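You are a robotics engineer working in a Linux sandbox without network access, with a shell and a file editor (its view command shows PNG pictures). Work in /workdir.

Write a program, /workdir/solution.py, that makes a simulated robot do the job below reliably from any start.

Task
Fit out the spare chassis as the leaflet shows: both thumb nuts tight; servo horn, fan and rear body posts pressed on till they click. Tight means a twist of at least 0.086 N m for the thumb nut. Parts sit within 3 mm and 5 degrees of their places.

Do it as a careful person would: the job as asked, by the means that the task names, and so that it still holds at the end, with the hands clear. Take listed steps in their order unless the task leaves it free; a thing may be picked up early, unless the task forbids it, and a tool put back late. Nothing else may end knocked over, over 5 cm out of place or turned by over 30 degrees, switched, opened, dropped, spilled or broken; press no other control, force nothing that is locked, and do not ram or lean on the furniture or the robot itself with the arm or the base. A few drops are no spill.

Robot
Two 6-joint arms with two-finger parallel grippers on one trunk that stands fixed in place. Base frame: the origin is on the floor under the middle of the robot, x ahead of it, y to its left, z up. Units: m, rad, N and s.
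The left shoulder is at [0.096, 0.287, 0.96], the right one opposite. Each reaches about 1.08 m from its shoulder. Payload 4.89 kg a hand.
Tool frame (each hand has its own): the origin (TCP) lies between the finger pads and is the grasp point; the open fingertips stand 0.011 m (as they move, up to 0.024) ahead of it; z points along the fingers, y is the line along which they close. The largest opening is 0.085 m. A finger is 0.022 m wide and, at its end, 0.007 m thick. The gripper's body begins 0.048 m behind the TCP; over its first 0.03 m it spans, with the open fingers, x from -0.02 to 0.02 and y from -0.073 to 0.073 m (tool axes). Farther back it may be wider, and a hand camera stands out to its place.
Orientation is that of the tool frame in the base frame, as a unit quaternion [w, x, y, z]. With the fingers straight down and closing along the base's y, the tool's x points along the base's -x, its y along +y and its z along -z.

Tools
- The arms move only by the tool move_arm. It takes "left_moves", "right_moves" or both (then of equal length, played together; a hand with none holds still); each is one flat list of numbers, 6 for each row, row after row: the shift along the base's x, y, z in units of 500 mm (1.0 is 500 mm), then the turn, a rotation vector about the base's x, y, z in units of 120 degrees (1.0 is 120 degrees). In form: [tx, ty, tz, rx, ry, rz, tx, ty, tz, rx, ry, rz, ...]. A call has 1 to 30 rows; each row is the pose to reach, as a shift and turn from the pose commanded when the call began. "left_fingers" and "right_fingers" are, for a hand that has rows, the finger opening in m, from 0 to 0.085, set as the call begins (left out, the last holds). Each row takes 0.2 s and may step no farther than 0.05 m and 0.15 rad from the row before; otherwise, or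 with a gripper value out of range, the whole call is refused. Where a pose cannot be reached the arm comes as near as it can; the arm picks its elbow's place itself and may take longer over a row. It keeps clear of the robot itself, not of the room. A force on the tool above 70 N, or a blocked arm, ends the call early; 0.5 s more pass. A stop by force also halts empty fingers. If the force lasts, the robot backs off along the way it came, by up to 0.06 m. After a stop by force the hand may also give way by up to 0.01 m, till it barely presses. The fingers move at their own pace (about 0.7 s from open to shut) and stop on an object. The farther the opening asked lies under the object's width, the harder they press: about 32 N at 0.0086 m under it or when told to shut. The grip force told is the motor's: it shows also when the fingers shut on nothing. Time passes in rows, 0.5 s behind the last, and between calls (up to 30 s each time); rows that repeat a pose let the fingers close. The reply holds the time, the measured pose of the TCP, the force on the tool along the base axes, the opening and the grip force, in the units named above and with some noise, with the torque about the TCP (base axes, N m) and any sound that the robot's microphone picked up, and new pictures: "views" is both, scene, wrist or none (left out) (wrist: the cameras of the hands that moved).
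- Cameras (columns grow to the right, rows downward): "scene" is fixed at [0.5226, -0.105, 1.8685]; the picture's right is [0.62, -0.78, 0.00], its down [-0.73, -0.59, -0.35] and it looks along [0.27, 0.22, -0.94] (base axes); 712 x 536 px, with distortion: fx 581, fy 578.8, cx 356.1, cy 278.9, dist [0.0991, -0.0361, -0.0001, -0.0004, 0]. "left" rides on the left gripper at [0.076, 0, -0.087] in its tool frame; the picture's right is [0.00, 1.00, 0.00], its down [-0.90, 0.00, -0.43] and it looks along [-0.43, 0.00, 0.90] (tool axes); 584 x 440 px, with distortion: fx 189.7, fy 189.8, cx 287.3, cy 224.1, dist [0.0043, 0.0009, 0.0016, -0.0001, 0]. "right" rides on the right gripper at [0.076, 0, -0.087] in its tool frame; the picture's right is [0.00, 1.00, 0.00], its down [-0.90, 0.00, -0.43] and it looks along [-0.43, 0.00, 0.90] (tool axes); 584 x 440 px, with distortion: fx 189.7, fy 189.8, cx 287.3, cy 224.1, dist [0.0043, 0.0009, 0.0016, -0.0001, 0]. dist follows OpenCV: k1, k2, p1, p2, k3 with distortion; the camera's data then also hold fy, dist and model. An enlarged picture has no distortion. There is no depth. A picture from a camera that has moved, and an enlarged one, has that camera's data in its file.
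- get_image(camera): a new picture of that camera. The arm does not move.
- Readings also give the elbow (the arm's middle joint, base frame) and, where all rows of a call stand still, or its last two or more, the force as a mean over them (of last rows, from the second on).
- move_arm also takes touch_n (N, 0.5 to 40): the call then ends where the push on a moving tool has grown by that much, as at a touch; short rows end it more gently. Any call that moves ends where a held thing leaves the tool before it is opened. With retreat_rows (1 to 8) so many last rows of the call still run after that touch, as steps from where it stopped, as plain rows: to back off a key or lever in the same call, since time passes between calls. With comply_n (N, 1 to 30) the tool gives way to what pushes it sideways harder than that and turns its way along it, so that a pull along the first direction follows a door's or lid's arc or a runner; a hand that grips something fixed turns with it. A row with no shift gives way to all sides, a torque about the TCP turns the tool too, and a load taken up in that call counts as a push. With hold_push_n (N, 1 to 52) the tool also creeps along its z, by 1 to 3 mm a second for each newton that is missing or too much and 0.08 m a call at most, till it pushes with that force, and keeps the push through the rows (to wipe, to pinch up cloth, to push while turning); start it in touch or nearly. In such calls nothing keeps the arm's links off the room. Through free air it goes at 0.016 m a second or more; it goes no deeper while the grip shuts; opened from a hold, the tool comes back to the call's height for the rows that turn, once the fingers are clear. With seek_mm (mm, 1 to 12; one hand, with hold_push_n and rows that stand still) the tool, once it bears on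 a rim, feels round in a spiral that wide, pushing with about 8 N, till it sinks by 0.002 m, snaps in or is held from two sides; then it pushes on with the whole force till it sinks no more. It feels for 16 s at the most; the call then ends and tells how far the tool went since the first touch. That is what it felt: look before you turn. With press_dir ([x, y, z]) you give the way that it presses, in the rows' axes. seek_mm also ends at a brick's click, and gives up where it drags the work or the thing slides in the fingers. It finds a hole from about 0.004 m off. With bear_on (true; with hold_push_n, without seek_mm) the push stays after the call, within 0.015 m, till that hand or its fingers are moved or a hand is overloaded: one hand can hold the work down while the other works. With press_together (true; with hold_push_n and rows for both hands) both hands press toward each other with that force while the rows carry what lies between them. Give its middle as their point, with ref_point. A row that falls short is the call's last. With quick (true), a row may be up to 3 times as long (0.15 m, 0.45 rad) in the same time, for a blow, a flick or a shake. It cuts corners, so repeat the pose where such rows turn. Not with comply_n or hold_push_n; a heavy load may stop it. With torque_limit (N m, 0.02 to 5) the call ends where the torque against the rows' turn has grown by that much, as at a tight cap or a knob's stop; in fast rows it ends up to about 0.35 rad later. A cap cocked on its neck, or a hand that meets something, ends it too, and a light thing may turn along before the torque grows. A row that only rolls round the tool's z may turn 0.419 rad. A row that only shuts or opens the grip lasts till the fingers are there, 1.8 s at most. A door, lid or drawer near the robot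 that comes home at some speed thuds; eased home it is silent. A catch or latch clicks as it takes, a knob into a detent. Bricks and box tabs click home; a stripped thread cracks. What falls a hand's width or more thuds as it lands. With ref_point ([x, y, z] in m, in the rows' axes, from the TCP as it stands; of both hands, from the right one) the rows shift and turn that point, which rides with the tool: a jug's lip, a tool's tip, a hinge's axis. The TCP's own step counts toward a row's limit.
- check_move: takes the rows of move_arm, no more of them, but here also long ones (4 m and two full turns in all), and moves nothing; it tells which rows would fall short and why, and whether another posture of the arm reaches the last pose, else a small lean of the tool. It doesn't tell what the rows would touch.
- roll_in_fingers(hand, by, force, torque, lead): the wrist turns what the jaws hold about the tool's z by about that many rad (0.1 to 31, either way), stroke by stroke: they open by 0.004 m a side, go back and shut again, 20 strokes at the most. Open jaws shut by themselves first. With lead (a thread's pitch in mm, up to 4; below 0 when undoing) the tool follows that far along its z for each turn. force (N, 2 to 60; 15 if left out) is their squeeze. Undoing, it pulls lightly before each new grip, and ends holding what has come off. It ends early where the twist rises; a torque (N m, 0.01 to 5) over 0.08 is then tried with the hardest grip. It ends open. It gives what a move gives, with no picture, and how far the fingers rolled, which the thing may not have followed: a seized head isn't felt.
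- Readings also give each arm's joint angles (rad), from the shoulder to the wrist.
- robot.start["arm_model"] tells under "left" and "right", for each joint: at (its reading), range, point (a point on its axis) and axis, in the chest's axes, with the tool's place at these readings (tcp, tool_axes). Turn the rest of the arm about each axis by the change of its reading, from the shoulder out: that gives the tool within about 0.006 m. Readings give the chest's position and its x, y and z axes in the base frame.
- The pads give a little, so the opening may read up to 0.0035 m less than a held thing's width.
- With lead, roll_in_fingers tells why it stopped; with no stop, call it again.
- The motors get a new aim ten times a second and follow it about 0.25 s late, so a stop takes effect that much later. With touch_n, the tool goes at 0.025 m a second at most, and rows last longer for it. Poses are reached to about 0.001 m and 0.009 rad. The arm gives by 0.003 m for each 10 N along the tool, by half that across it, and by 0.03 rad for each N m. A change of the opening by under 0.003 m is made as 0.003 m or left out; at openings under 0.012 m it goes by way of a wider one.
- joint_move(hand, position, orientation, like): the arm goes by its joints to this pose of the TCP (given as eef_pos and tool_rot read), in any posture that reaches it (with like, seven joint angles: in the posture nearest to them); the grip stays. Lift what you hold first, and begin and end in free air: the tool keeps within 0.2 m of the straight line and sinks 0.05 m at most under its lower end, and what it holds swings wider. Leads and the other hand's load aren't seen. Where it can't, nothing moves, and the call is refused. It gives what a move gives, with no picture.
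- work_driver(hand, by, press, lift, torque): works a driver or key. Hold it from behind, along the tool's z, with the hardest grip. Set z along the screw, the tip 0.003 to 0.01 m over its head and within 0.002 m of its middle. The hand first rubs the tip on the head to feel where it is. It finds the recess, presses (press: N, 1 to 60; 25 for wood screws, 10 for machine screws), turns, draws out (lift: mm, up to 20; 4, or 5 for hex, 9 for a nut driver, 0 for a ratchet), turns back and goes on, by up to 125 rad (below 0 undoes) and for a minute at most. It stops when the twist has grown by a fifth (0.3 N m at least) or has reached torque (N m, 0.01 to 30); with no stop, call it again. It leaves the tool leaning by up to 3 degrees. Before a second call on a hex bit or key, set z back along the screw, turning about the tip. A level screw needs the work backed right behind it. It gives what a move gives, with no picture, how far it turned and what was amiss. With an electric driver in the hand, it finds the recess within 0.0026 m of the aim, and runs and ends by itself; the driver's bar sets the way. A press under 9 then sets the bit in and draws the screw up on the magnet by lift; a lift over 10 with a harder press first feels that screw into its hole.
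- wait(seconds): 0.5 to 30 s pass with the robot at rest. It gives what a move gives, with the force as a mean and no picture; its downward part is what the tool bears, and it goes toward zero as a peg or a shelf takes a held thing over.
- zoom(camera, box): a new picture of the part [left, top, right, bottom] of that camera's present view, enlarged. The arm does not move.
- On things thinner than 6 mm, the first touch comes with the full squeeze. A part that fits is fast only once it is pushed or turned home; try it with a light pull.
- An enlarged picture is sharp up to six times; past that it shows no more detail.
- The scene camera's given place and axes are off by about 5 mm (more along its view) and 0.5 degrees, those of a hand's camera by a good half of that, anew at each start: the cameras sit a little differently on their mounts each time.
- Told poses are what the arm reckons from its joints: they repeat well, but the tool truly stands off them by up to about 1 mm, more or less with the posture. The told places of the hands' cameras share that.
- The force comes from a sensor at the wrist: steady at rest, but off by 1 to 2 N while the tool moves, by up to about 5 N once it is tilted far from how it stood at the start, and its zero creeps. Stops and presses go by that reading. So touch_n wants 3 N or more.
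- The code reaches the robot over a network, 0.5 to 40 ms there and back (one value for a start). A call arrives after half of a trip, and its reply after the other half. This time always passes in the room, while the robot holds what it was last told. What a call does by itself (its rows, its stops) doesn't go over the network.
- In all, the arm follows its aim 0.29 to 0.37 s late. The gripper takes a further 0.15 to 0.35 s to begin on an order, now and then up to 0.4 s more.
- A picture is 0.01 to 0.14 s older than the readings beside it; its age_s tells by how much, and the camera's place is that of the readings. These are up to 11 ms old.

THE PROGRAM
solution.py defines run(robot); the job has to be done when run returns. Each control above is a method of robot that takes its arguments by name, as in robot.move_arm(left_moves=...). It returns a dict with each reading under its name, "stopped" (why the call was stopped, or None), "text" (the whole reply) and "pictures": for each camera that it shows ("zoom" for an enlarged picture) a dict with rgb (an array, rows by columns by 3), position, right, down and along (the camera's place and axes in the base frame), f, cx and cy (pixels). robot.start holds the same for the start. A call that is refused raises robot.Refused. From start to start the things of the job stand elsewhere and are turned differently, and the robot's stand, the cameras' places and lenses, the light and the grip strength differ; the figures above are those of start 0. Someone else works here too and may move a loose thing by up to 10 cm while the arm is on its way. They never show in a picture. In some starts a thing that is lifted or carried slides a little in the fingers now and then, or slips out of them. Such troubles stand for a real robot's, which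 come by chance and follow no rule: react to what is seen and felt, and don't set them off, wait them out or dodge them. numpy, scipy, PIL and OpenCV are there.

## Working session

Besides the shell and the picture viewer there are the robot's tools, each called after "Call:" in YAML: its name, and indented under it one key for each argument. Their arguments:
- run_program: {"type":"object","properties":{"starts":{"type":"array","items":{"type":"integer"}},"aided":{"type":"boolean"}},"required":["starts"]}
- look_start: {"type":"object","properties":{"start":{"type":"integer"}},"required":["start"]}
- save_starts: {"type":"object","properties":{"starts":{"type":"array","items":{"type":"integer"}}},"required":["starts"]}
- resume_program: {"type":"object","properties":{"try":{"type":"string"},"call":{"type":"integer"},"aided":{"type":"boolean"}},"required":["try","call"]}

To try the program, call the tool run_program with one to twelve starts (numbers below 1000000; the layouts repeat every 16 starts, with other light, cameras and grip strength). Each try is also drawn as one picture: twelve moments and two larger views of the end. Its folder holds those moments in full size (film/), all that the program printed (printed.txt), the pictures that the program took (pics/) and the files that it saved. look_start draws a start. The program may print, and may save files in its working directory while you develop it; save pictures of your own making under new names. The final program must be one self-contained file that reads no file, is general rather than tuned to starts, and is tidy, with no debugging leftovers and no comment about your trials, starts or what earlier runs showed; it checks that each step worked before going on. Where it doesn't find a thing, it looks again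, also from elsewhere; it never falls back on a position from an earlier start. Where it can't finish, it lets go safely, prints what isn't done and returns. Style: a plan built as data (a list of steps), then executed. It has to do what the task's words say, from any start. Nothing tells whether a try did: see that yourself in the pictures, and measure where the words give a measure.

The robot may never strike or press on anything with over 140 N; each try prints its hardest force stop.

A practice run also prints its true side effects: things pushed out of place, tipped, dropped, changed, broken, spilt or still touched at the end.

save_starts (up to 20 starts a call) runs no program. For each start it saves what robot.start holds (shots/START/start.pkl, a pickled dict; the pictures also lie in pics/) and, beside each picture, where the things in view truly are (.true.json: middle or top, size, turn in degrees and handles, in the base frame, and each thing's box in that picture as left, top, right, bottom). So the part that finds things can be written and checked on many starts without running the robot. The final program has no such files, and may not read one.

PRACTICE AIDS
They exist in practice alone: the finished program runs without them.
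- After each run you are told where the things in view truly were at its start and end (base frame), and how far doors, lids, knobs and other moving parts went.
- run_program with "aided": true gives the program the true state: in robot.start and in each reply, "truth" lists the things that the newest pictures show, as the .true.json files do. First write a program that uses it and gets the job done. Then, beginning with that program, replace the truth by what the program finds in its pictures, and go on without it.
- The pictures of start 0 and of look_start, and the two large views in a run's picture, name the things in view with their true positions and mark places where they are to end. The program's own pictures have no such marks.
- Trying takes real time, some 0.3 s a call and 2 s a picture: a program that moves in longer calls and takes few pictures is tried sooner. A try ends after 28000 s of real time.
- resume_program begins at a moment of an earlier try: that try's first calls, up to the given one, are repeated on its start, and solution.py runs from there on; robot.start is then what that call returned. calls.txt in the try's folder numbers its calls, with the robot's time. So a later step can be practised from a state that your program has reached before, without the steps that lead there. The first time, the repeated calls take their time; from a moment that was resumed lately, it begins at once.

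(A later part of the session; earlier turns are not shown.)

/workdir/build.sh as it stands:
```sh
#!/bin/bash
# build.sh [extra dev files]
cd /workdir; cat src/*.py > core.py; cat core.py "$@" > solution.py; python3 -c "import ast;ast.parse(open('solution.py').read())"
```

```bash
cd /workdir && ./build.sh && wc -l solution.py && python -c "import ast;ast.parse(open('solution.py').read())" && sed -n 1,420p solution.py
```

```text
2099 solution.py
"""Fits out the spare chassis as its leaflet shows.

Things are found by matching solid models to the pictures of the hand cameras. Each step of
PLAN picks one part, carries it to its place on the chassis, seats it and checks the result.
Models are written in millimetres; everything else is in metres, radians and newtons.
"""
from dataclasses import dataclass, field
from functools import cached_property, lru_cache

import cv2
import numpy as np
from scipy.spatial import ConvexHull
from scipy.spatial.transform import Rotation

MM = 0.001
DEG = np.pi / 180
UP = np.array([0.0, 0.0, 1.0])
TABLE = 0.74


class Trouble(Exception):
    """Something did not go as intended; the step is looked at again."""


# ---------------------------------------------------------------------------- poses and solids

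def make_pose(position=(0, 0, 0), rotation=np.eye(3)):
    pose = np.eye(4)
    pose[:3, :3], pose[:3, 3] = rotation, position
    return pose


def turn(vector):
    return Rotation.from_rotvec(vector).as_matrix()


def turn_vector(rotation):
    return Rotation.from_matrix(rotation[..., :3, :3]).as_rotvec()


def spin(angle):
    return turn(UP * angle)


def apply(pose, points):
    return points @ pose[:3, :3].T + pose[:3, 3]


def inverse(pose):
    return make_pose(-pose[:3, :3].T @ pose[:3, 3], pose[:3, :3].T)


def shifted(pose, shift):
    return make_pose(pose[:3, 3] + shift, pose[:3, :3])


def raised(pose, height):
    return shifted(pose, UP * height)


def unit(vectors):
    return vectors / np.maximum(np.linalg.norm(vectors, axis=-1, keepdims=True), 1e-12)


def swing(start, end):
    """The smallest rotation that takes one unit vector to another."""
    axis = np.cross(start, end)
    axis = unit(axis) if axis.any() else unit(np.cross(start, [0.6, 0.8, 0.01]))
    return turn(axis * np.arccos(np.clip(np.dot(start, end), -1, 1)))


def tilt_of(pose):
    return np.arccos(np.clip(pose[2, 2], -1, 1))


def levelled(pose, height):
    return make_pose((*pose[:2, 3], height), swing(pose[:3, 2], UP) @ pose[:3, :3])


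def difference(first, second):
    """Distance and angle between two poses."""
    return (np.linalg.norm(first[:3, 3] - second[:3, 3]),
            np.linalg.norm(turn_vector(first[:3, :3] @ second[:3, :3].T)))


def circle(diameter, x=0, y=0, corners=24):
    angles = np.arange(corners) * 2 * np.pi / corners
    return np.c_[x + diameter / 2 * np.cos(angles), y + diameter / 2 * np.sin(angles)]


def rect(length, width, radius=0.01, x=0, y=0):
    arcs = []
    for quarter, (sx, sy) in enumerate(((1, 1), (-1, 1), (-1, -1), (1, -1))):
        angles = (90 * quarter + np.array([0, 30, 60, 90])) * DEG
        arcs.append(np.c_[x + sx * (length / 2 - radius) + radius * np.cos(angles),
                          y + sy * (width / 2 - radius) + radius * np.sin(angles)])
    return np.concatenate(arcs)


def mirrored(half):
    return np.r_[half, np.multiply(half, [1, -1])]


def flat(outline, z):
    return np.c_[outline, np.full(len(outline), z)]


def prism(outline, bottom, top, bevel=0.0):
    outline = np.asarray(outline, float)
    if not bevel:
        return np.r_[flat(outline, bottom), flat(outline, top)]
    middle, half = (outline.max(0) + outline.min(0)) / 2, np.ptp(outline, axis=0) / 2
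    inset = middle + (outline - middle) * (1 - bevel / half)
    return np.r_[flat(inset, bottom), flat(outline, bottom + bevel),
                 flat(outline, top - bevel), flat(inset, top)]


def along_y(corners):
    """A prism whose outline is in x and z."""
    return corners[:, [0, 2, 1]]


def along_x(corners):
    """A prism whose outline is in y and z."""
    return corners[:, [2, 0, 1]]


def rod(start, end, diameter):
    span = np.subtract(end, start)
    upright = prism(circle(diameter, corners=12), 0, np.linalg.norm(span))
    return upright @ swing(UP, unit(span)).T + start


class Solid:
    """A convex piece of a model; one without thickness is a mark on an upward face.

    Only the outlines of exact pieces are matched to edges in pictures. A tint merely colours
    a part of a piece that has no colour of its own.
    """

    def __init__(self, colour, corners_mm, exact=True, tint=False):
        self.colour, self.exact = colour, exact and not tint
        self.corners = np.asarray(corners_mm, float) * MM
        self.is_mark = np.ptp(self.corners[:, 2]) == 0
        self.has_body = not (self.is_mark or tint)

    @cached_property
    def planes(self):
        planes = ConvexHull(self.corners).equations
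        return planes[np.unique(planes.round(6), axis=0, return_index=True)[1]]

    def contains(self, points, margin=0.0):
        return (points @ self.planes[:, :3].T + self.planes[:, 3] < margin).all(1)

    def hides(self, points, eye, margin):
        """Which points have this solid between them and the eye."""
        near = points @ self.planes[:, :3].T + self.planes[:, 3] - margin
        far = self.planes[:, :3] @ eye + self.planes[:, 3] - margin
        crossing = near / np.where(near == far, 1, near - far)
        enters = np.where((near > 0) & (far <= 0), crossing, 0).max(1)
        leaves = np.where((near <= 0) & (far > 0), crossing, 1).min(1)
        return (enters < leaves) & ~((near > 0) & (far > 0)).any(1)

    def depths(self, eye, rays, margin):
        """How far along each ray from the eye the solid begins; infinite where it is missed."""
        slopes = rays @ self.planes[:, :3].T
        crossing = (margin - self.planes[:, 3] - self.planes[:, :3] @ eye) / np.where(slopes == 0, 1e-9, slopes)
        enters, leaves = np.where(slopes < 0, crossing, 0).max(1), np.where(slopes < 0, np.inf, crossing).min(1)
        return np.where(enters < leaves, enters, np.inf)

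    def surface(self, spacing):
        """Points all over the surface, about this far apart."""
        points = []
        for a, b, c in self.corners[ConvexHull(self.corners).simplices]:
            count = int(max(map(np.linalg.norm, (b - a, c - a, c - b))) / spacing * 2) + 2
            u, v = np.mgrid[0:1:count * 1j, 0:1:count * 1j].reshape(2, -1, 1)
            points.append((a + u * (b - a) + v * (c - a))[(u + v)[:, 0] < 1.001])
        points = np.concatenate([self.corners] + points)
        return points[np.unique((points / spacing).round(), axis=0, return_index=True)[1]]


def rough(colour, corners_mm):
    return Solid(colour, corners_mm, exact=False)


# ---------------------------------------------------------------------------- models
# A part's origin is under its middle. The chassis has x to the rear and y to the motor's side.

BOTH = (1, -1)


def servo_model():
    body = rect(40, 20, 1.4)
    bands = [Solid(colour, prism(body, bottom, top), tint=True)
             for colour, bottom, top in (("black", 0.4, 12), ("red", 12, 23), ("black", 23, 33.4))]
    return [Solid(None, prism(body, 0, 33.8, 0.8)), *bands, Solid("black", prism(rect(53.8, 17.9, 2), 25, 27.3, 0.4)),
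            Solid("black", prism(circle(14.6, -10), 33, 36, 0.4)), Solid("gold", prism(circle(5.9, -10), 35, 41, 0.7))]


def horn_model():
    return [Solid("purple", prism(circle(15), 0, 11, 0.6)),
            Solid("purple", prism(np.r_[circle(11.4), circle(6.6, 0, -21.7)], 6, 10, 0.4)),
            rough("steel", prism(circle(5.6), 10.5, 12, 0.6)), rough("steel", prism(circle(4.6, 0, -21), 11, 15.8, 1.3))]


def control_model():
    sink = rect(37.2, 35.2, 2)
    ridges = [rect(2.4, 21.5, x=16.2 * s) for s in BOTH] + [rect(21.5, 2.4, y=16.2 * s) for s in BOTH]
    return ([Solid("black", prism(rect(38, 36, 2), 0, 11, 0.6)), rough("mirror", prism(sink, 11, 17.8)),
             Solid("steel", flat(sink, 17.8))] + [rough("steel", prism(ridge, 17, 21)) for ridge in ridges])


def receiver_model():
    return [Solid("green", prism(rect(34, 26, 1.8), 0, 17, 0.75))]


def fan_model():
    return [Solid("yellow", prism(rect(29.5, 29.5, 2.7), 0, 11.7, 0.4)), Solid("black", flat(circle(26.7), 11.7))]


def pack_model():
    cells = np.r_[circle(23.1, 23, 11.55), circle(23.1, -23, 11.55)]
    return [Solid("orange", along_y(prism(cells, -21.95, 21.95, 1.2))), Solid("white", flat(rect(44.4, 30.4), 23.1))]


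def ribbed_model(colour, outline, thickness, rib, hole, hole_x):
    return ([Solid(colour, prism(outline, 0, thickness, 0.4))]
            + [Solid("any", flat(circle(hole, hole_x * s), thickness)) for s in BOTH]
            + [Solid(colour, prism(rect(rib, 12, 2), 1.2, 12, 0.9)), Solid(colour, flat(rect(rib - 1, 11, 1.5), 12))])


def nut_model():
    return [Solid("gold", np.r_[prism(circle(14.6), 0, 11, 0.5), prism(circle(15.9), 1.3, 9.8)]),
            Solid("any", flat(circle(5.9), 11))]


def bumper_model():
    y = np.linspace(-74, 74, 15)
    outline = np.r_[np.c_[-21 + 20.4 * abs(y / 74) ** 2.41, y], rect(6, 148, 3, 18)]
    return [Solid("foam", prism(outline, 0, 22, 0.8))] + [Solid("black", flat(circle(7.5, 5, 28 * s), 22)) for s in BOTH]


def post_model():
    return [rough("any", prism(circle(6), -10, 0.1)), Solid("white", prism(circle(12.8), 0, 9.6, 0.3)),
            Solid("white", prism(circle(7.3), 1, 53.2, 1.4))]


def pocket_model(colour, x, y, length, width, end_wall, side_wall, height):
    walls = ([rect(1.6, end_wall, x=x + s * (length / 2 + 0.8), y=y) for s in BOTH]
             + [rect(side_wall, 1.6, x=x, y=y + s * (width / 2 + 0.8)) for s in BOTH])
    return [Solid(colour, prism(wall, 2, height, 0.3)) for wall in walls]


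def axle_model(end):
    x, solids = 129.2 * end, []
    for s in BOTH:
        tower = [(0, 28), (17 * s, 28), (35 * s, 59), (33 * s, 63), (28 * s, 63), (0, 48)]
        solids += [rough("any", prism([(x - 18, 15 * s), (x + 18, 15 * s), (x + 8, 72 * s), (x - 8, 72 * s)], 5, 10)),
                   rough("any", rod((x, 12 * s, 20), (x, 70 * s, 20), 3.5)),
                   Solid("steel", rod((x, 70 * s, 20), (x, 93.8 * s, 20), 4)),
                   Solid("purple", along_y(prism(circle(13.3, x, 20, 6), *sorted((79.2 * s, 83.9 * s))))),
                   Solid("black", prism(rect(13.9, 10, 2, x, 74 * s), 4.5, 35.6, 1)),
                   Solid("blue", prism(rect(35.2, 7, 1, x, 11.5 * s), 2, 31.8, 1)),
                   Solid("steel", rod((x, 14.8 * s, 33.1), (x, 72 * s, 37.1), 3.1)),
                   rough("any", rod((107.8 * end, 55.5 * s, 15.5), (107.8 * end, 29.7 * s, 56.7), 14)),
                   rough("black", along_x(prism(tower, 114.3 * end - 1.6, 114.3 * end + 1.6)))]
    return solids + [Solid("white", along_y(prism(circle(32.3, x, 20), -5, 5)))]


def chassis_model():
    nose = mirrored([(-198.1, 33.9), (-191, 56.9), (-187.5, 60), (-163.5, 60), (-160.3, 58.1), (-150.6, 28)])
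    deck = mirrored([(-105.4, 27), (-94.7, 71), (-91.1, 74), (96.9, 74), (100.7, 71), (109.5, 27)])
    solids = [rough("black", prism(rect(320, 44), 0, 3)), Solid("carbon", prism(nose, 0, 3, 0.3)),
              Solid("carbon", prism(deck, 0, 3, 0.3)), Solid("carbon", prism(rect(40, 43.2, 3, 146.1), 0, 3, 0.3))]
    solids += pocket_model("blue", -66.1, 45, 41.8, 22.1, 11.7, 31.7, 15)
    solids += pocket_model("black", -15, 45, 35.7, 27.6, 17.9, 26.2, 6.8)
    solids += pocket_model("black", 32.2, 44.9, 39.6, 37.5, 27.6, 31.3, 6.8)
    for s in BOTH:
        solids += pocket_model("black", 36.3 * s, -46.6, 70, 46.5, 37, 60.3, 6.8)
        solids += [Solid("blue", prism(circle(7.4, 81.1 * s, -46.5), 2, 26, 0.4)),
                   Solid("steel", prism(circle(4, 81.1 * s, -46.5), 20, 37.9, 0.7))]
    solids += [Solid("black", prism(rect(164.4, 13.9, 2, -26.1), 26.2, 28.6, 0.3)),
               Solid("black", along_y(prism(circle(30.9, 80.1, 22.1, 32), 63, 72, 0.5))),
               Solid("red", along_y(prism(circle(36.1, 80.1, 22.1, 32), 14.1, 64, 0.5))),
               Solid("blue", prism(rect(39.6, 4.8, 1, 80.1, 11.5), 2, 40.7, 1)),
               rough("cream", along_y(prism(circle(47, 82, 29, 32), 2, 8.7)))]
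    solids += axle_model(-1) + axle_model(1)
    for s in BOTH:
        solids += [Solid("black", prism(rect(17.8, 21.6, 2, 156.2, 23 * s), 26.1, 32.2, 0.5)),
                   Solid("black", prism(circle(12.9, 158.2, 27 * s), 28, 44, 0.4)),
                   Solid("black", prism(circle(6, -174.1, 28 * s), 2, 72, 1.6))]
    return solids


def stand_model(plate, rests, pegs):
    return ([Solid("black", prism(plate, 0, 6, 0.4))] + [Solid("cream", prism(rest, 5, 16, 0.4)) for rest in rests]
            + [Solid("cream", prism(circle(diameter, x, y), 5, top, 0.3)) for diameter, x, y, top in pegs])


def fingertip(width):
    """How far the fingertips stand ahead of the TCP at this opening."""
    gap = width / MM
    return (np.sqrt(57.15 ** 2 - (gap / 2 - 5) ** 2) - 32.7 + 0.59 * (gap / 85) ** 2) * MM


PAD = np.array([(-10.93, -37.5), (10.93, -37.5)] + [(s * (5.93 + 5 * np.cos(angle)), 5 * np.sin(angle) - 5)
                                                   for s in BOTH for angle in np.linspace(0, 90, 5) * DEG])


@lru_cache(maxsize=64)
def finger_model(width):
    tip, gap = fingertip(width) / MM, width / MM / 2
    solids = []
    for s in BOTH:
        def link(outline, breadth):
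            return rough("any", along_x(prism(np.multiply(outline, [s, 1]), -breadth / 2, breadth / 2)))

        at = np.array([gap, tip])
        solids += [Solid("any", along_y(prism(PAD + [0, tip], *sorted((s * gap, s * (gap + 6.5)))))),
                   link(at + [(3, -7), (10, -7), (13.5, -11), (14.5, -36), (3, -36)], 16),
                   link(at + [(1.5, -40), (15, -36), (31, -46), (31, -57), (1.5, -50)], 28),
                   link(np.r_[circle(12, gap + 7.5, tip - 44.5, 8), circle(12, 13.2, -77.5, 8)], 39),
                   link(np.r_[circle(12, gap + 25.5, tip - 51, 8), [(64 + gap / 4, tip - 66), (60, -92), (20, -92)]], 28)]
    return solids


HAND_BODY = [rough("any", prism(rect(75, 76, 20), -100, -66)), rough("any", prism(circle(84), -200, -100)),
             rough("any", np.r_[prism(rect(36, 32, x=82), -116, -82), prism(rect(10, 16, x=38), -140, -124)])]


def turns_about_z(count):
    return [spin(2 * np.pi * step / count) for step in range(count)]


@dataclass(eq=False)
class Kind:
    """What a thing looks like and how it may be held.

    key is its most telling colour. Each grip is the axis that the fingers close along, the block
    (middle, size, in mm) that they then bear on, and its rotation vector in degrees. Makeshift grips
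    only serve to fetch a part nearer or to turn it over. squash is how far a soft part is squeezed,
    and friction the push that the grip passes on without sliding. A two-faced part looks the same
    from above and below, but fits only one way up.
    """
    name: str
    model: list
    key: str
    symmetries: list
    grips: list = field(default_factory=list)
    makeshift_grips: list = field(default_factory=list)
    squash: float = 0.0
    friction: float = 22.0
    two_faced: bool = False

    @cached_property
    def corners(self):
        corners = np.concatenate([solid.corners for solid in self.model])
        return corners[ConvexHull(corners).vertices]

    @cached_property
    def size(self):
        return np.ptp(self.corners, axis=0)

    @cached_property
    def middle(self):
        return self.corners.min(0) + self.size / 2

    @property
    def radius(self):
        return np.linalg.norm(self.size) / 2

    def twin_of(self, pose, near):
        """Of the poses in which the part sits just the same, the one turned most like another."""
        return max((pose @ make_pose(rotation=symmetry) for symmetry in self.symmetries),
                   key=lambda twin: np.sum(twin[:3, :3] * near[:3, :3]))

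    def gap(self, pose, other):
        """Distance and angle between two poses, whichever way round the part may sit."""
        if self.symmetries is ROUND:
            return difference(pose, other)[0], tilt_of(inverse(other) @ pose)
        return difference(pose, self.twin_of(other, pose))

    def overturned(self, pose, thickness=None):
        """The pose upside down, with the lowest so much of the part in the same place."""
        return pose @ make_pose(UP * (thickness or self.size[Z]), turn([np.pi, 0, 0]))


X, Y, Z = range(3)
ONE_WAY, TWO_WAY, FOUR_WAY, ROUND = map(turns_about_z, (1, 2, 4, 24))


def block_grips(middle, size, axes=(X, Y), slant=0, skew=0):
    """Grips on a block, which may be slanted about y, or skewed about z, by so much either way."""
    return [(axis, tuple(spin(skew * s * DEG) @ middle), size, (0, slant * s, skew * s))
            for axis in axes for s in BOTH[:2 if slant or skew else 1]]


CHASSIS = Kind("chassis", chassis_model(), "carbon", ONE_WAY)
WIDE_STAND = Kind("wide stand", stand_model(
    rect(199, 74, 3), [rect(8, 28, 0.5, 50 * s, 19.5) for s in BOTH],
    [(diameter, x, -19.5, top) for x in (-66, -22) for diameter, top in ((10.2, 14.5), (3, 19))]
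    + [(13.3, x, -19.5, 17) for x in (22, 66)]), "black", ONE_WAY)
NARROW_STAND = Kind("narrow stand", stand_model(
    rect(159, 54, 3), [rect(6, 34, 0.5, x) for x in (14, 46)], [(11.2, -46.5, 0, 16)]), "black", ONE_WAY)
SERVO = Kind("steering servo", servo_model(), "black", ONE_WAY,
             block_grips((0, 0, 17), (38, 20, 33), [Y]) + block_grips((0, 0, 26), (53.8, 16, 3), [X]))
HORN = Kind("servo horn", horn_model(), "purple", ONE_WAY, block_grips((0, 3.5, 5.5), (15, 3, 10), [X], skew=15),
            block_grips((0, 0, 6), (12, 12, 12), [Z]), friction=10)
CONTROL = Kind("speed control", control_model(), "steel", TWO_WAY, block_grips((0, 0, 9), (38, 36, 18)))
RECEIVER = Kind("receiver", receiver_model(), "green", TWO_WAY, block_grips((0, 0, 8.5), (34, 26, 17)))
FAN = Kind("fan", fan_model(), "yellow", FOUR_WAY, block_grips((0, 0, 5.85), (29.5, 29.5, 11.7), [Y]), two_faced=True)
PACK = Kind("battery pack", pack_model(), "orange", TWO_WAY,
            block_grips((0, 0, 11.6), (60, 45, 23.2), [Y]) + block_grips((0, 0, 11.6), (69, 42, 5), [X]))
STRAP = Kind("battery strap", ribbed_model("blue", rect(180, 18, 5.5), 2.4, 80, 5, 81), "blue", TWO_WAY,
             block_grips((0, 0, 7.2), (78, 12, 9.6), [Y]),
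             block_grips((0, 0, 6), (78, 12, 12), [Z]) + block_grips((0, 0, 1.2), (170, 18, 2.4), [Y]))
NUT = Kind("thumb nut", nut_model(), "gold", ROUND, block_grips((0, 0, 5.5), (3, 16, 10), [Y]), two_faced=True)
BUMPER = Kind("foam bumper", bumper_model(), "foam", ONE_WAY, block_grips((0, 0, 11), (42, 30, 22), [X]),
              block_grips((0, 0, 11), (44.5, 30, 14), [X], 10) + block_grips((0, 0, 11), (46, 30, 9.6), [X], 16)
              + block_grips((0, 0, 11), (38, 60, 22), [Z]), squash=6 * MM)
```

```bash
cd /workdir && sed -n 420,800p solution.py
```

```text
              + block_grips((0, 0, 11), (38, 60, 22), [Z]), squash=6 * MM)
PLATE = Kind("bumper plate", ribbed_model("red", rect(78, 22, 5.3), 2.5, 31.6, 7.5, 28), "red", TWO_WAY,
             block_grips((0, 0, 7.25), (31.6, 12, 9.5)),
             block_grips((0, 0, 6), (30, 12, 12), [Z]) + block_grips((0, 0, 1.25), (78, 22, 2.5)))
POST = Kind("body post", post_model(), "white", ROUND, block_grips((0, 0, 31), (3, 7.3, 42), [Y]))


# ---------------------------------------------------------------------------- pictures and edge fits

MAT_RGB = np.array([125.0, 170.0, 160.0])
# Ranges of log brightness, log red over green and log blue over green, with the mat at MAT_RGB.
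COLOURS = {
    "mat": (4.1, 5.6, -0.36, -0.19, -0.13, 0.00), "black": (2.4, 4.35, -0.16, 0.14, -0.25, 0.05),
    "carbon": (3.2, 4.9, -0.08, 0.12, -0.24, 0.02), "foam": (3.5, 4.7, -0.15, 0.03, -0.10, 0.02),
    "steel": (4.3, 5.8, -0.09, 0.10, -0.25, -0.02), "white": (4.6, 6.5, -0.08, 0.10, -0.16, 0.06),
    "cream": (4.2, 6.2, -0.04, 0.12, -0.38, -0.15), "gold": (3.5, 6.2, -0.08, 0.28, -1.00, -0.42),
    "yellow": (4.1, 5.6, -0.02, 0.20, -1.90, -0.65), "orange": (4.0, 5.4, 0.35, 0.85, -0.95, -0.35),
    "red": (3.6, 5.3, 0.55, 1.80, -0.28, 0.05), "purple": (3.0, 5.8, 0.25, 1.50, 0.25, 1.50),
    "blue": (2.8, 5.8, -2.80, -0.35, 0.08, 0.90), "green": (3.5, 5.4, -0.95, -0.33, -0.65, -0.25)}
LABELS = {name: label for label, name in enumerate([*COLOURS, "any", "fingers"])}
LABELS["mirror"] = LABELS["any"]
POLISHED = ("gold", "purple", "blue", "steel")


def mat_colour(rgb, before):
    """The colour of the cutting mat in this picture, which serves as the white balance."""
    pixels = rgb[::4, ::4].reshape(-1, 3) + 1.0
    red, blue = pixels[:, 0] / pixels[:, 1], pixels[:, 2] / pixels[:, 1]
    teal = (red > 0.62) & (red < 0.86) & (blue > 0.76) & (blue < 1.1) & (pixels[:, 1] > 0.5 * before[1])
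    return np.median(pixels[teal], axis=0) if teal.mean() > 0.12 else before


class View:
    """A picture of a hand camera, with the camera's calibrated pose."""

    def __init__(self, picture, arm):
        axes, _, back = np.linalg.svd(np.c_[picture["right"], picture["down"], picture["along"]])
        told = make_pose(picture["position"], axes @ back)
        self.rgb, self.focal = picture["rgb"], picture["f"]
        self.centre = np.array([picture["cx"], picture["cy"]])
        self.size = np.array(self.rgb.shape[1::-1])
        self.frame, self.hand = told @ arm.mount_error, told @ inverse(CAMERA)
        self.width = arm.width
        self.mat_rgb = arm.mat_rgb = mat_colour(self.rgb, arm.mat_rgb)

    @property
    def eye(self):
        return self.frame[:3, 3]

    @property
    def fingers(self):
        return finger_model(self.width), self.hand

    def depth(self, points):
        return (points - self.eye) @ self.frame[:3, 2]

    def project(self, points):
        seen = (points - self.eye) @ self.frame[:3, :3]
        return self.focal * seen[..., :2] / np.maximum(seen[..., 2:], 0.01) + self.centre

    def rays(self, pixels):
        return np.c_[(pixels - self.centre) / self.focal, np.ones(len(pixels))] @ self.frame[:3, :3].T

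    def on_plane(self, pixels, height):
        rays = self.rays(pixels)
        return self.eye + rays * (height - self.eye[2]) / np.minimum(rays[:, 2:], -0.05)

    def shows(self, pixels, border=0):
        return ((pixels >= border) & (pixels <= self.size - 1 - border)).all(-1)

    @cached_property
    def contrast(self):
        """The picture in a form that makes more of a change of colour than of a shadow."""
        level = np.log(cv2.GaussianBlur(self.rgb.astype(np.float32), (0, 0), 0.8) + 20)
        return level - 0.6 * level.mean(2, keepdims=True)

    @cached_property
    def colours(self):
        """How well each pixel fits each colour class."""
        smooth = cv2.GaussianBlur(self.rgb.astype(np.float32), (0, 0), 0.8)
        level = np.log(smooth * (MAT_RGB / self.mat_rgb).astype(np.float32) + 12)
        features = (level.mean(2), level[..., 0] - level[..., 1], level[..., 2] - level[..., 1])
        glare = 0.6 * (smooth[..., :2].min(2) > 240)
        fits = []
        for name, ranges in COLOURS.items():
            miss = sum(((feature - np.clip(feature, low, high)) / softness) ** 2
                       for feature, low, high, softness in zip(features, ranges[::2], ranges[1::2], (0.25, 0.06, 0.07)))
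            fits.append(np.maximum(np.exp(-miss), glare) if name in POLISHED else np.exp(-miss))
        return np.array(fits + [np.full(glare.shape, 0.5)] * 2, np.float32)

    def paint(self, labels, model, pose, corner=(0, 0), colour=None):
        """Draws a model's colour classes into a label picture whose top left is at this pixel."""
        from_above = apply(inverse(pose), self.eye)[2] > 0
        for solid in model if from_above else [solid for solid in model[::-1] if not solid.is_mark]:
            if solid.colour:
                ring = cv2.convexHull(((self.project(apply(pose, solid.corners)) - corner) * 16).astype(np.int32))
                cv2.fillConvexPoly(labels, ring, LABELS[colour or solid.colour], shift=4)

    def outline(self, model, pose, others, spacing):
        """Visible points on the outlines of a model, and the outlines' directions there."""
        eye = apply(inverse(pose), self.eye)
        points, tangents, owners = [], [], []
        for index, solid in enumerate(model):
            if not solid.exact or (solid.is_mark and eye[2] < solid.corners[0, 2] + 0.02):
                continue
            ring = solid.corners[cv2.convexHull(self.project(apply(pose, solid.corners)).astype(np.float32),
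                                                returnPoints=False)[:, 0]]
            sides = np.roll(ring, -1, 0) - ring
            ends = np.cumsum(np.linalg.norm(sides, axis=1))
            stations = np.arange(spacing / 2, ends[-1], spacing)
            side = np.searchsorted(ends, stations)
            points.append(ring[side] + sides[side] + unit(sides[side]) * (stations - ends[side])[:, None])
            tangents.append(unit(sides[side]))
            owners.append(np.full(len(side), index))
        points, tangents, owners = map(np.concatenate, (points, tangents, owners))
        placed = apply(pose, points)
        pixels = self.project(placed)
        visible = self.shows(pixels, 6)
        margins = np.array([-0.1 * MM if solid.is_mark else 0.2 * MM for solid in model])[owners]
        for solids, where in [(model, pose)] + others:
            back = inverse(where)
            for index, solid in enumerate(solids):
                if not solid.has_body:
                    continue
                box = self.project(apply(where, solid.corners))
                near = visible & ((pixels > box.min(0) - 9) & (pixels < box.max(0) + 9)).all(1)
                near &= (owners != index) | (solids is not model)
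                if near.any():
                    margin = margins[near, None] if solids is model else 0.5 * MM
                    visible[near] = ~solid.hides(apply(back, placed[near]), apply(back, self.eye), margin)
        return points[visible], tangents[visible]

    def sight(self, model, others=(), spacing=0.8 * MM):
        """This view, and what gives a model's outline in it; other placed models may hide that."""
        return self, lambda pose: self.outline(model, pose, list(others), spacing)

    def edges_on(self, model, pose):
        """Points on a model where this picture shows an edge, and the edges' directions there."""
        smooth = cv2.GaussianBlur(self.contrast, (0, 0), 1.2)
        slopes = np.array([cv2.Sobel(smooth, -1, *order) for order in ((1, 0), (0, 1))])
        slopes = np.take_along_axis(slopes, (slopes ** 2).sum(0).argmax(2)[None, ..., None], 3)[..., 0]
        rows, columns = np.nonzero(cv2.Canny(*(slopes * 1000).astype(np.int16), 130, 260, L2gradient=True))
        rays = self.rays(np.c_[columns, rows])

        def depths(solids, where, margin):
            eye, local = apply(inverse(where), self.eye), rays @ where[:3, :3]
            return np.min([solid.depths(eye, local, margin) for solid in solids if solid.has_body], 0)

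        depth = depths(model, pose, 0.4 * MM)
        chosen = np.flatnonzero(depth + 2 * MM < depths(*self.fingers, 0.5 * MM))
        chosen = chosen[::len(chosen) // 500 + 1]
        points = self.eye + rays[chosen] * depth[chosen, None]
        tangents = unit((slopes[::-1, rows[chosen], columns[chosen]].T * [1, -1]) @ self.frame[:3, :2].T)
        normals, offsets, _ = self.find_edges(points, tangents, 0.5 * MM)
        return apply(inverse(pose), points + normals * offsets[:, None]), tangents @ pose[:3, :3]

    def find_edges(self, points, tangents, reach):
        """For outline points: the direction across, and the offset and strength of the edge found."""
        normals = unit(np.cross(points - self.eye, tangents))
        half_pixel = np.median(self.depth(points)) / self.focal / 2
        offsets = np.arange(-int(reach / half_pixel) - 3, int(reach / half_pixel) + 4) * half_pixel
        profile = 0
        for slide in (-0.3 * MM, 0, 0.3 * MM):
            pixels = self.project((points + tangents * slide)[:, None] + normals[:, None] * offsets[:, None])
            profile += cv2.remap(self.contrast, pixels.astype(np.float32), None, cv2.INTER_LINEAR,
                                 borderMode=cv2.BORDER_REPLICATE) / 3
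        slope = np.linalg.norm(profile[:, 4:] - profile[:, :-4], axis=2)
        before, middle, after = slope[:, :-2], slope[:, 1:-1], slope[:, 2:]
        peak = (middle > before) & (middle >= after)
        offsets = offsets[3:-3] + peak * half_pixel / 2 * (before - after) / np.minimum(before - 2 * middle + after, -1e-6)
        best = np.arange(len(points)), (peak * middle * np.exp(-(1.06 * offsets / reach) ** 2)).argmax(1)
        return normals, offsets[best], (middle * peak)[best]


def fit_edges(sights, pose, slack, reach=2.5 * MM, prior=None, axes=np.eye(3)):
    """Moves a pose until the model's outlines lie on edges.

    slack: how far the pose is expected to be from the prior, along and about the given axes (mm, degrees).
    Gives the pose and the share of the outline that met an edge.
    """
    prior = pose if prior is None else prior
    frame = np.kron(np.eye(2), axes.T) / (np.array(slack) * np.repeat([MM, DEG], 3))[:, None]
    stiffness = frame.T @ frame
    finest = max(0.5 * MM, 1.6 * min(view.depth(pose[:3, 3]) / view.focal for view, _ in sights))
    for round_, reach in enumerate(np.r_[np.geomspace(max(reach, finest), finest, 6), finest, finest]):
        if round_ in (0, 4):
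            outlines = [(view, *outline(pose)) for view, outline in sights]
        found = [(points, *view.find_edges(points, tangents @ pose[:3, :3].T, reach))
                 for view, local, tangents in outlines if len(local) for points in [apply(pose, local)]]
        if not found:
            return pose, 0.0
        points, normals, offsets, strength = map(np.concatenate, zip(*found))
        jacobian = np.c_[normals, np.cross(points - pose[:3, 3], normals)]
        away = np.r_[pose[:3, 3] - prior[:3, 3], turn_vector(pose[:3, :3] @ prior[:3, :3].T)]
        trust, step = np.clip(strength / 0.12, 0, 1) ** 2, np.zeros(6)
        for _ in range(8):
            weights = trust / (1 + ((offsets - jacobian @ step) / (0.3 * reach)) ** 2) / reach ** 2
            step = np.linalg.solve(jacobian.T @ (jacobian * weights[:, None]) + stiffness,
                                   jacobian.T @ (weights * offsets) - stiffness @ away)
        pose = make_pose(pose[:3, 3] + step[:3], turn(step[3:]) @ pose[:3, :3])
    return pose, np.mean((abs(offsets - jacobian @ step) < 0.6 * finest) & (strength > 0.04))


def mount_error(views):
    """How the camera sits off its told place, from pictures of the finger pads."""
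    for view in views:
        view.frame = CAMERA
    pads = make_pose(UP * 0.01)
    sights = [view.sight([Solid(s.colour, s.corners / MM - UP * 10, s.exact) for s in finger_model(view.width)], (), 0.4 * MM)
              for view in views]
    starts = [shifted(pads, CAMERA[:3, :2] @ (np.array(shift) * 3.5 * MM)) for shift in ((0, 0), (1, 0), (-1, 0), (0, 1), (0, -1))]
    fits = [fit_edges(sights, start, (4, 4, 4, 0.5, 0.5, 0.5), 5 * MM, pads) for start in starts]
    found, share = max(fits, key=lambda fit: fit[1])
    return inverse(CAMERA) @ pads @ inverse(found) @ CAMERA, share


# ---------------------------------------------------------------------------- finding things by colour

RING = LABELS["any"]
FAIR_MERIT, SURE_MERIT, GOOD_MERIT = 0.5, 0.7, 0.85
RISES = np.array([-7, 0, 7, 14]) * MM
BACK_OF_TABLE = 0.92


class Evidence:
    """What a view shows that the things already known do not explain."""

    def __init__(self, view, known, largest=None):
        self.view = view
        labels = np.zeros(view.rgb.shape[:2], np.uint8)
        for model, pose in known:
            view.paint(labels, model, pose)
        view.paint(labels, *view.fingers, colour="fingers")
        explained = np.take_along_axis(view.colours, labels[None], 0)
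        self.hidden = self.clutter = labels == LABELS["fingers"]
        if largest:
            self.clutter = self.hidden | self.surroundings((labels == 0) & (explained[0] < 0.5), largest)
        layers = np.r_[view.colours[:RING] - explained, explained - 1, np.ones_like(explained)] * ~self.clutter
        self.layers = np.pad(layers, ((0, 0), (1, 1), (1, 1)))

    def surroundings(self, strange, largest):
        """The pixels off the mat, and those of bulky things at the back of the table."""
        view = self.view
        familiar = cv2.morphologyEx((~strange & ~self.hidden).astype(np.uint8), cv2.MORPH_OPEN, np.ones((9, 9), np.uint8))
        if not familiar.any():
            return strange
        off_mat = cv2.fillConvexPoly(np.ones_like(familiar), cv2.convexHull(cv2.findNonZero(familiar)), 0)
        rows, columns = np.indices(strange.shape).reshape(2, -1)
        at_back = view.on_plane(np.c_[columns, rows], TABLE)[:, 0].reshape(strange.shape) > BACK_OF_TABLE
        span = int(largest * view.focal / (view.eye[2] - TABLE))
        bulky = cv2.morphologyEx(((strange | self.hidden) & at_back).astype(np.uint8) | off_mat, cv2.MORPH_OPEN,
                                 np.ones((span, span), np.uint8))
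        bulky = cv2.dilate(bulky, np.ones((span // 3,) * 2, np.uint8)) & at_back
        return (bulky | cv2.dilate(off_mat, np.ones((9, 9), np.uint8))).astype(bool) & strange

    def template(self, kind, pose):
        """Sample pixels of a model and of a ring round it: class, place from its middle, area of each."""
        middle = apply(pose, kind.middle)
        scale = self.view.focal / max(self.view.depth(middle), 0.05)
        ring = int(np.clip(3 * MM * scale, 2, 12))
        pixels = np.clip(self.view.project(apply(pose, kind.corners)), -self.view.size, 2 * self.view.size)
        corner = pixels.min(0) - ring - 1
        labels = np.zeros((np.ptp(pixels, axis=0)[::-1] + 2 * ring + 3).astype(int), np.uint8)
        self.view.paint(labels, kind.model, pose, corner)
        grown = cv2.dilate(labels, np.ones((2 * ring + 1,) * 2, np.uint8)) > 0
        stride = int(np.sqrt(grown.sum() / 500)) + 1
        rows, columns = np.nonzero((grown & (labels != RING))[::stride, ::stride])
        classes = labels[rows * stride, columns * stride]
        places = np.c_[columns, rows] * stride + corner - self.view.project(middle)
        return np.where(classes == 0, RING, classes), places, (stride / scale) ** 2

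    def sample(self, classes, places, middles):
        pixels = np.clip((self.view.project(middles) + 1.5).astype(np.float32)[:, None] + places.astype(np.float32),
                         0, (self.view.size + 1).astype(np.float32)).astype(np.int32)
        return self.layers[classes, pixels[..., 1], pixels[..., 0]]


def placed(kind, rotation, middle):
    return make_pose(middle - rotation @ kind.middle, rotation)


def best_match(kind, evidence, rotation, middles):
    """The score and pose of the best of these places for the model's middle."""
    total = np.zeros(len(middles))
    pose = placed(kind, rotation, middles.mean(0))
    for item in evidence:
        classes, places, area = item.template(kind, pose)
        total += item.sample(classes, places, middles).sum(1) * area
    return total.max(), placed(kind, rotation, middles[total.argmax()])


def match_quality(kind, evidence, pose):
    """Near 1 where a model explains its pixels and stands free, near 0 or below where it does not."""
    gain, seen = np.zeros(2), np.zeros(2)
    for item in evidence:
        classes, places, _ = item.template(kind, pose)
        middle, ring = apply(pose, kind.middle)[None], classes == RING
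        gain += np.bincount(ring, item.sample(classes, places, middle)[0], 2) / max(len(ring), 1)
        seen += np.bincount(ring, item.sample(RING + 1, places, middle)[0], 2) / max(len(ring), 1)
    return gain / np.maximum(seen, 1e-6) @ [1, 0.7] * min(1.0, seen.sum() / 0.7)


def grid(spans, counts):
    return np.stack(np.meshgrid(*[np.linspace(-span, span, count) for span, count in zip(spans, counts)]), -1).reshape(-1, 3)


def attitudes(kind, tumbled):
    """Rotations worth trying: upright, or else lying any other way."""
    count = 36 if kind.radius > 0.03 else 24
    if not tumbled:
        return turns_about_z(count)[:max(1, count // len(kind.symmetries))]
    sides = turns_about_z(4)[:max(1, 4 // len(kind.symmetries))]
    tilts = (25, 50, 75, 90, 110, 140, 180) if kind.symmetries is ROUND else (25, 55, 90, 115, 150, 180)
    return [yaw @ turn([tilt * DEG, 0, 0]) @ side for tilt in tilts for side in sides for yaw in turns_about_z(count)]


def scan(kind, evidence, around, radius, rotations, rises):
    """Poses with the middle near a place, on the table or so far above the place: best first, each turned another way."""
    step = max(radius / 8, min(kind.size.min() / 6, 4 * MM))
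    offsets = grid((radius, radius, 0), (2 * int(radius / step) + 1,) * 2 + (1,)) + around * [1, 1, 0]
    matches, poses = [], []
    for rotation in rotations:
        lying = TABLE - ((kind.corners - kind.middle) @ rotation[2]).min()
        heights = [lying] + [around[2] + rise for rise in rises if around[2] + rise > lying + 2 * MM]
        matches.append(best_match(kind, evidence, rotation, (offsets[:, None] + np.outer(heights, UP)).reshape(-1, 3)))
    for _, pose in sorted(matches, key=lambda match: -match[0])[:120]:
        if all(kind.gap(pose, other)[1] > 40 * DEG for other in poses):
            poses.append(pose)
    return poses


def polish(kind, evidence, pose, upright):
    """Climbs to the best match near a pose."""
    for step in (4 * MM, 2 * MM, 1 * MM):
        angle = min(step / kind.radius * 1.5, 15 * DEG)
        turns = [np.eye(3)] + [turn(axis * angle * s) for axis in ([UP] if upright else np.eye(3)) for s in BOTH]
        offsets = grid((step, step, 0), (5, 5, 1)) if upright else grid((step,) * 3, (5, 5, 3))
        for _ in range(8):
            before = pose
            score, pose = max((best_match(kind, evidence, change @ pose[:3, :3], apply(pose, kind.middle) + offsets)
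                               for change in turns), key=lambda match: match[0])
            pose = raised(pose, max(0.0, TABLE - 1.5 * MM - apply(pose, kind.corners)[:, 2].min()))
            if np.less(difference(before, pose), (0.6 * step, 1e-6)).all():
                break
    return score, pose


def twisted(kind, item, pose):
    """The pose turned about the part's own axis so that its colours fit best."""
    angles = np.arange(-24, 25, 1.5) * DEG
    poses = [pose @ make_pose(rotation=spin(angle)) for angle in angles]
    scores = [match_quality(kind, [item], pose) for pose in poses]
    return poses[np.convolve(scores - np.min(scores), np.hanning(7), "same").argmax()]


def key_patches(kind, item):
    """How much of a thing's key colour lies unexplained round each pixel, and the pixels where that peaks."""
    span = max(3, int(kind.size[:2].min() * 0.8 * item.view.focal / (item.view.eye[2] - TABLE)))
    level = cv2.blur(cv2.blur(np.maximum(item.layers[LABELS[kind.key], 1:-1, 1:-1], 0), (span, span)), (span, span))
    peaks = np.argwhere((level == cv2.dilate(level, np.ones((span, span), np.uint8))) & (level > 0.05))
    return level, peaks[np.argsort(-level[tuple(peaks.T)])[:60], ::-1]


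def likely_places(kind, evidence, on_table, ground):
    """Where the views agree on a patch of a thing's key colour, with something there for it to lie on."""
    levels, peaks = zip(*[key_patches(kind, item) for item in evidence])
    heights = TABLE + (kind.size.min() / 2 + np.arange(0, 0.08, 0.003) if kind.grips else kind.size[2:] / 2)
    found = []
    for item, pixels in zip(evidence, peaks):
        for pixel in pixels:
            ray = item.view.on_plane(np.tile(pixel, (len(heights), 1)), heights[:, None])
            hover = ray[:, 2] - ground(ray) - kind.size[2] / 2
            total, count = np.zeros((2, len(ray)))
            for other, level in zip(evidence, levels):
                spots = other.view.project(ray)
                columns, rows = np.clip(spots, 0, other.view.size - 1).astype(int).T
                seen = other.view.shows(spots, -1) & ~other.hidden[rows, columns]
                total, count = total + seen * np.sqrt(abs(level[rows, columns])), count + seen
            score = total / np.maximum(count, 1) - 0.5 * abs(hover) - (hover > 0.012)
            found.append((score.max(), ray[score.argmax()]))
    chosen = []
```

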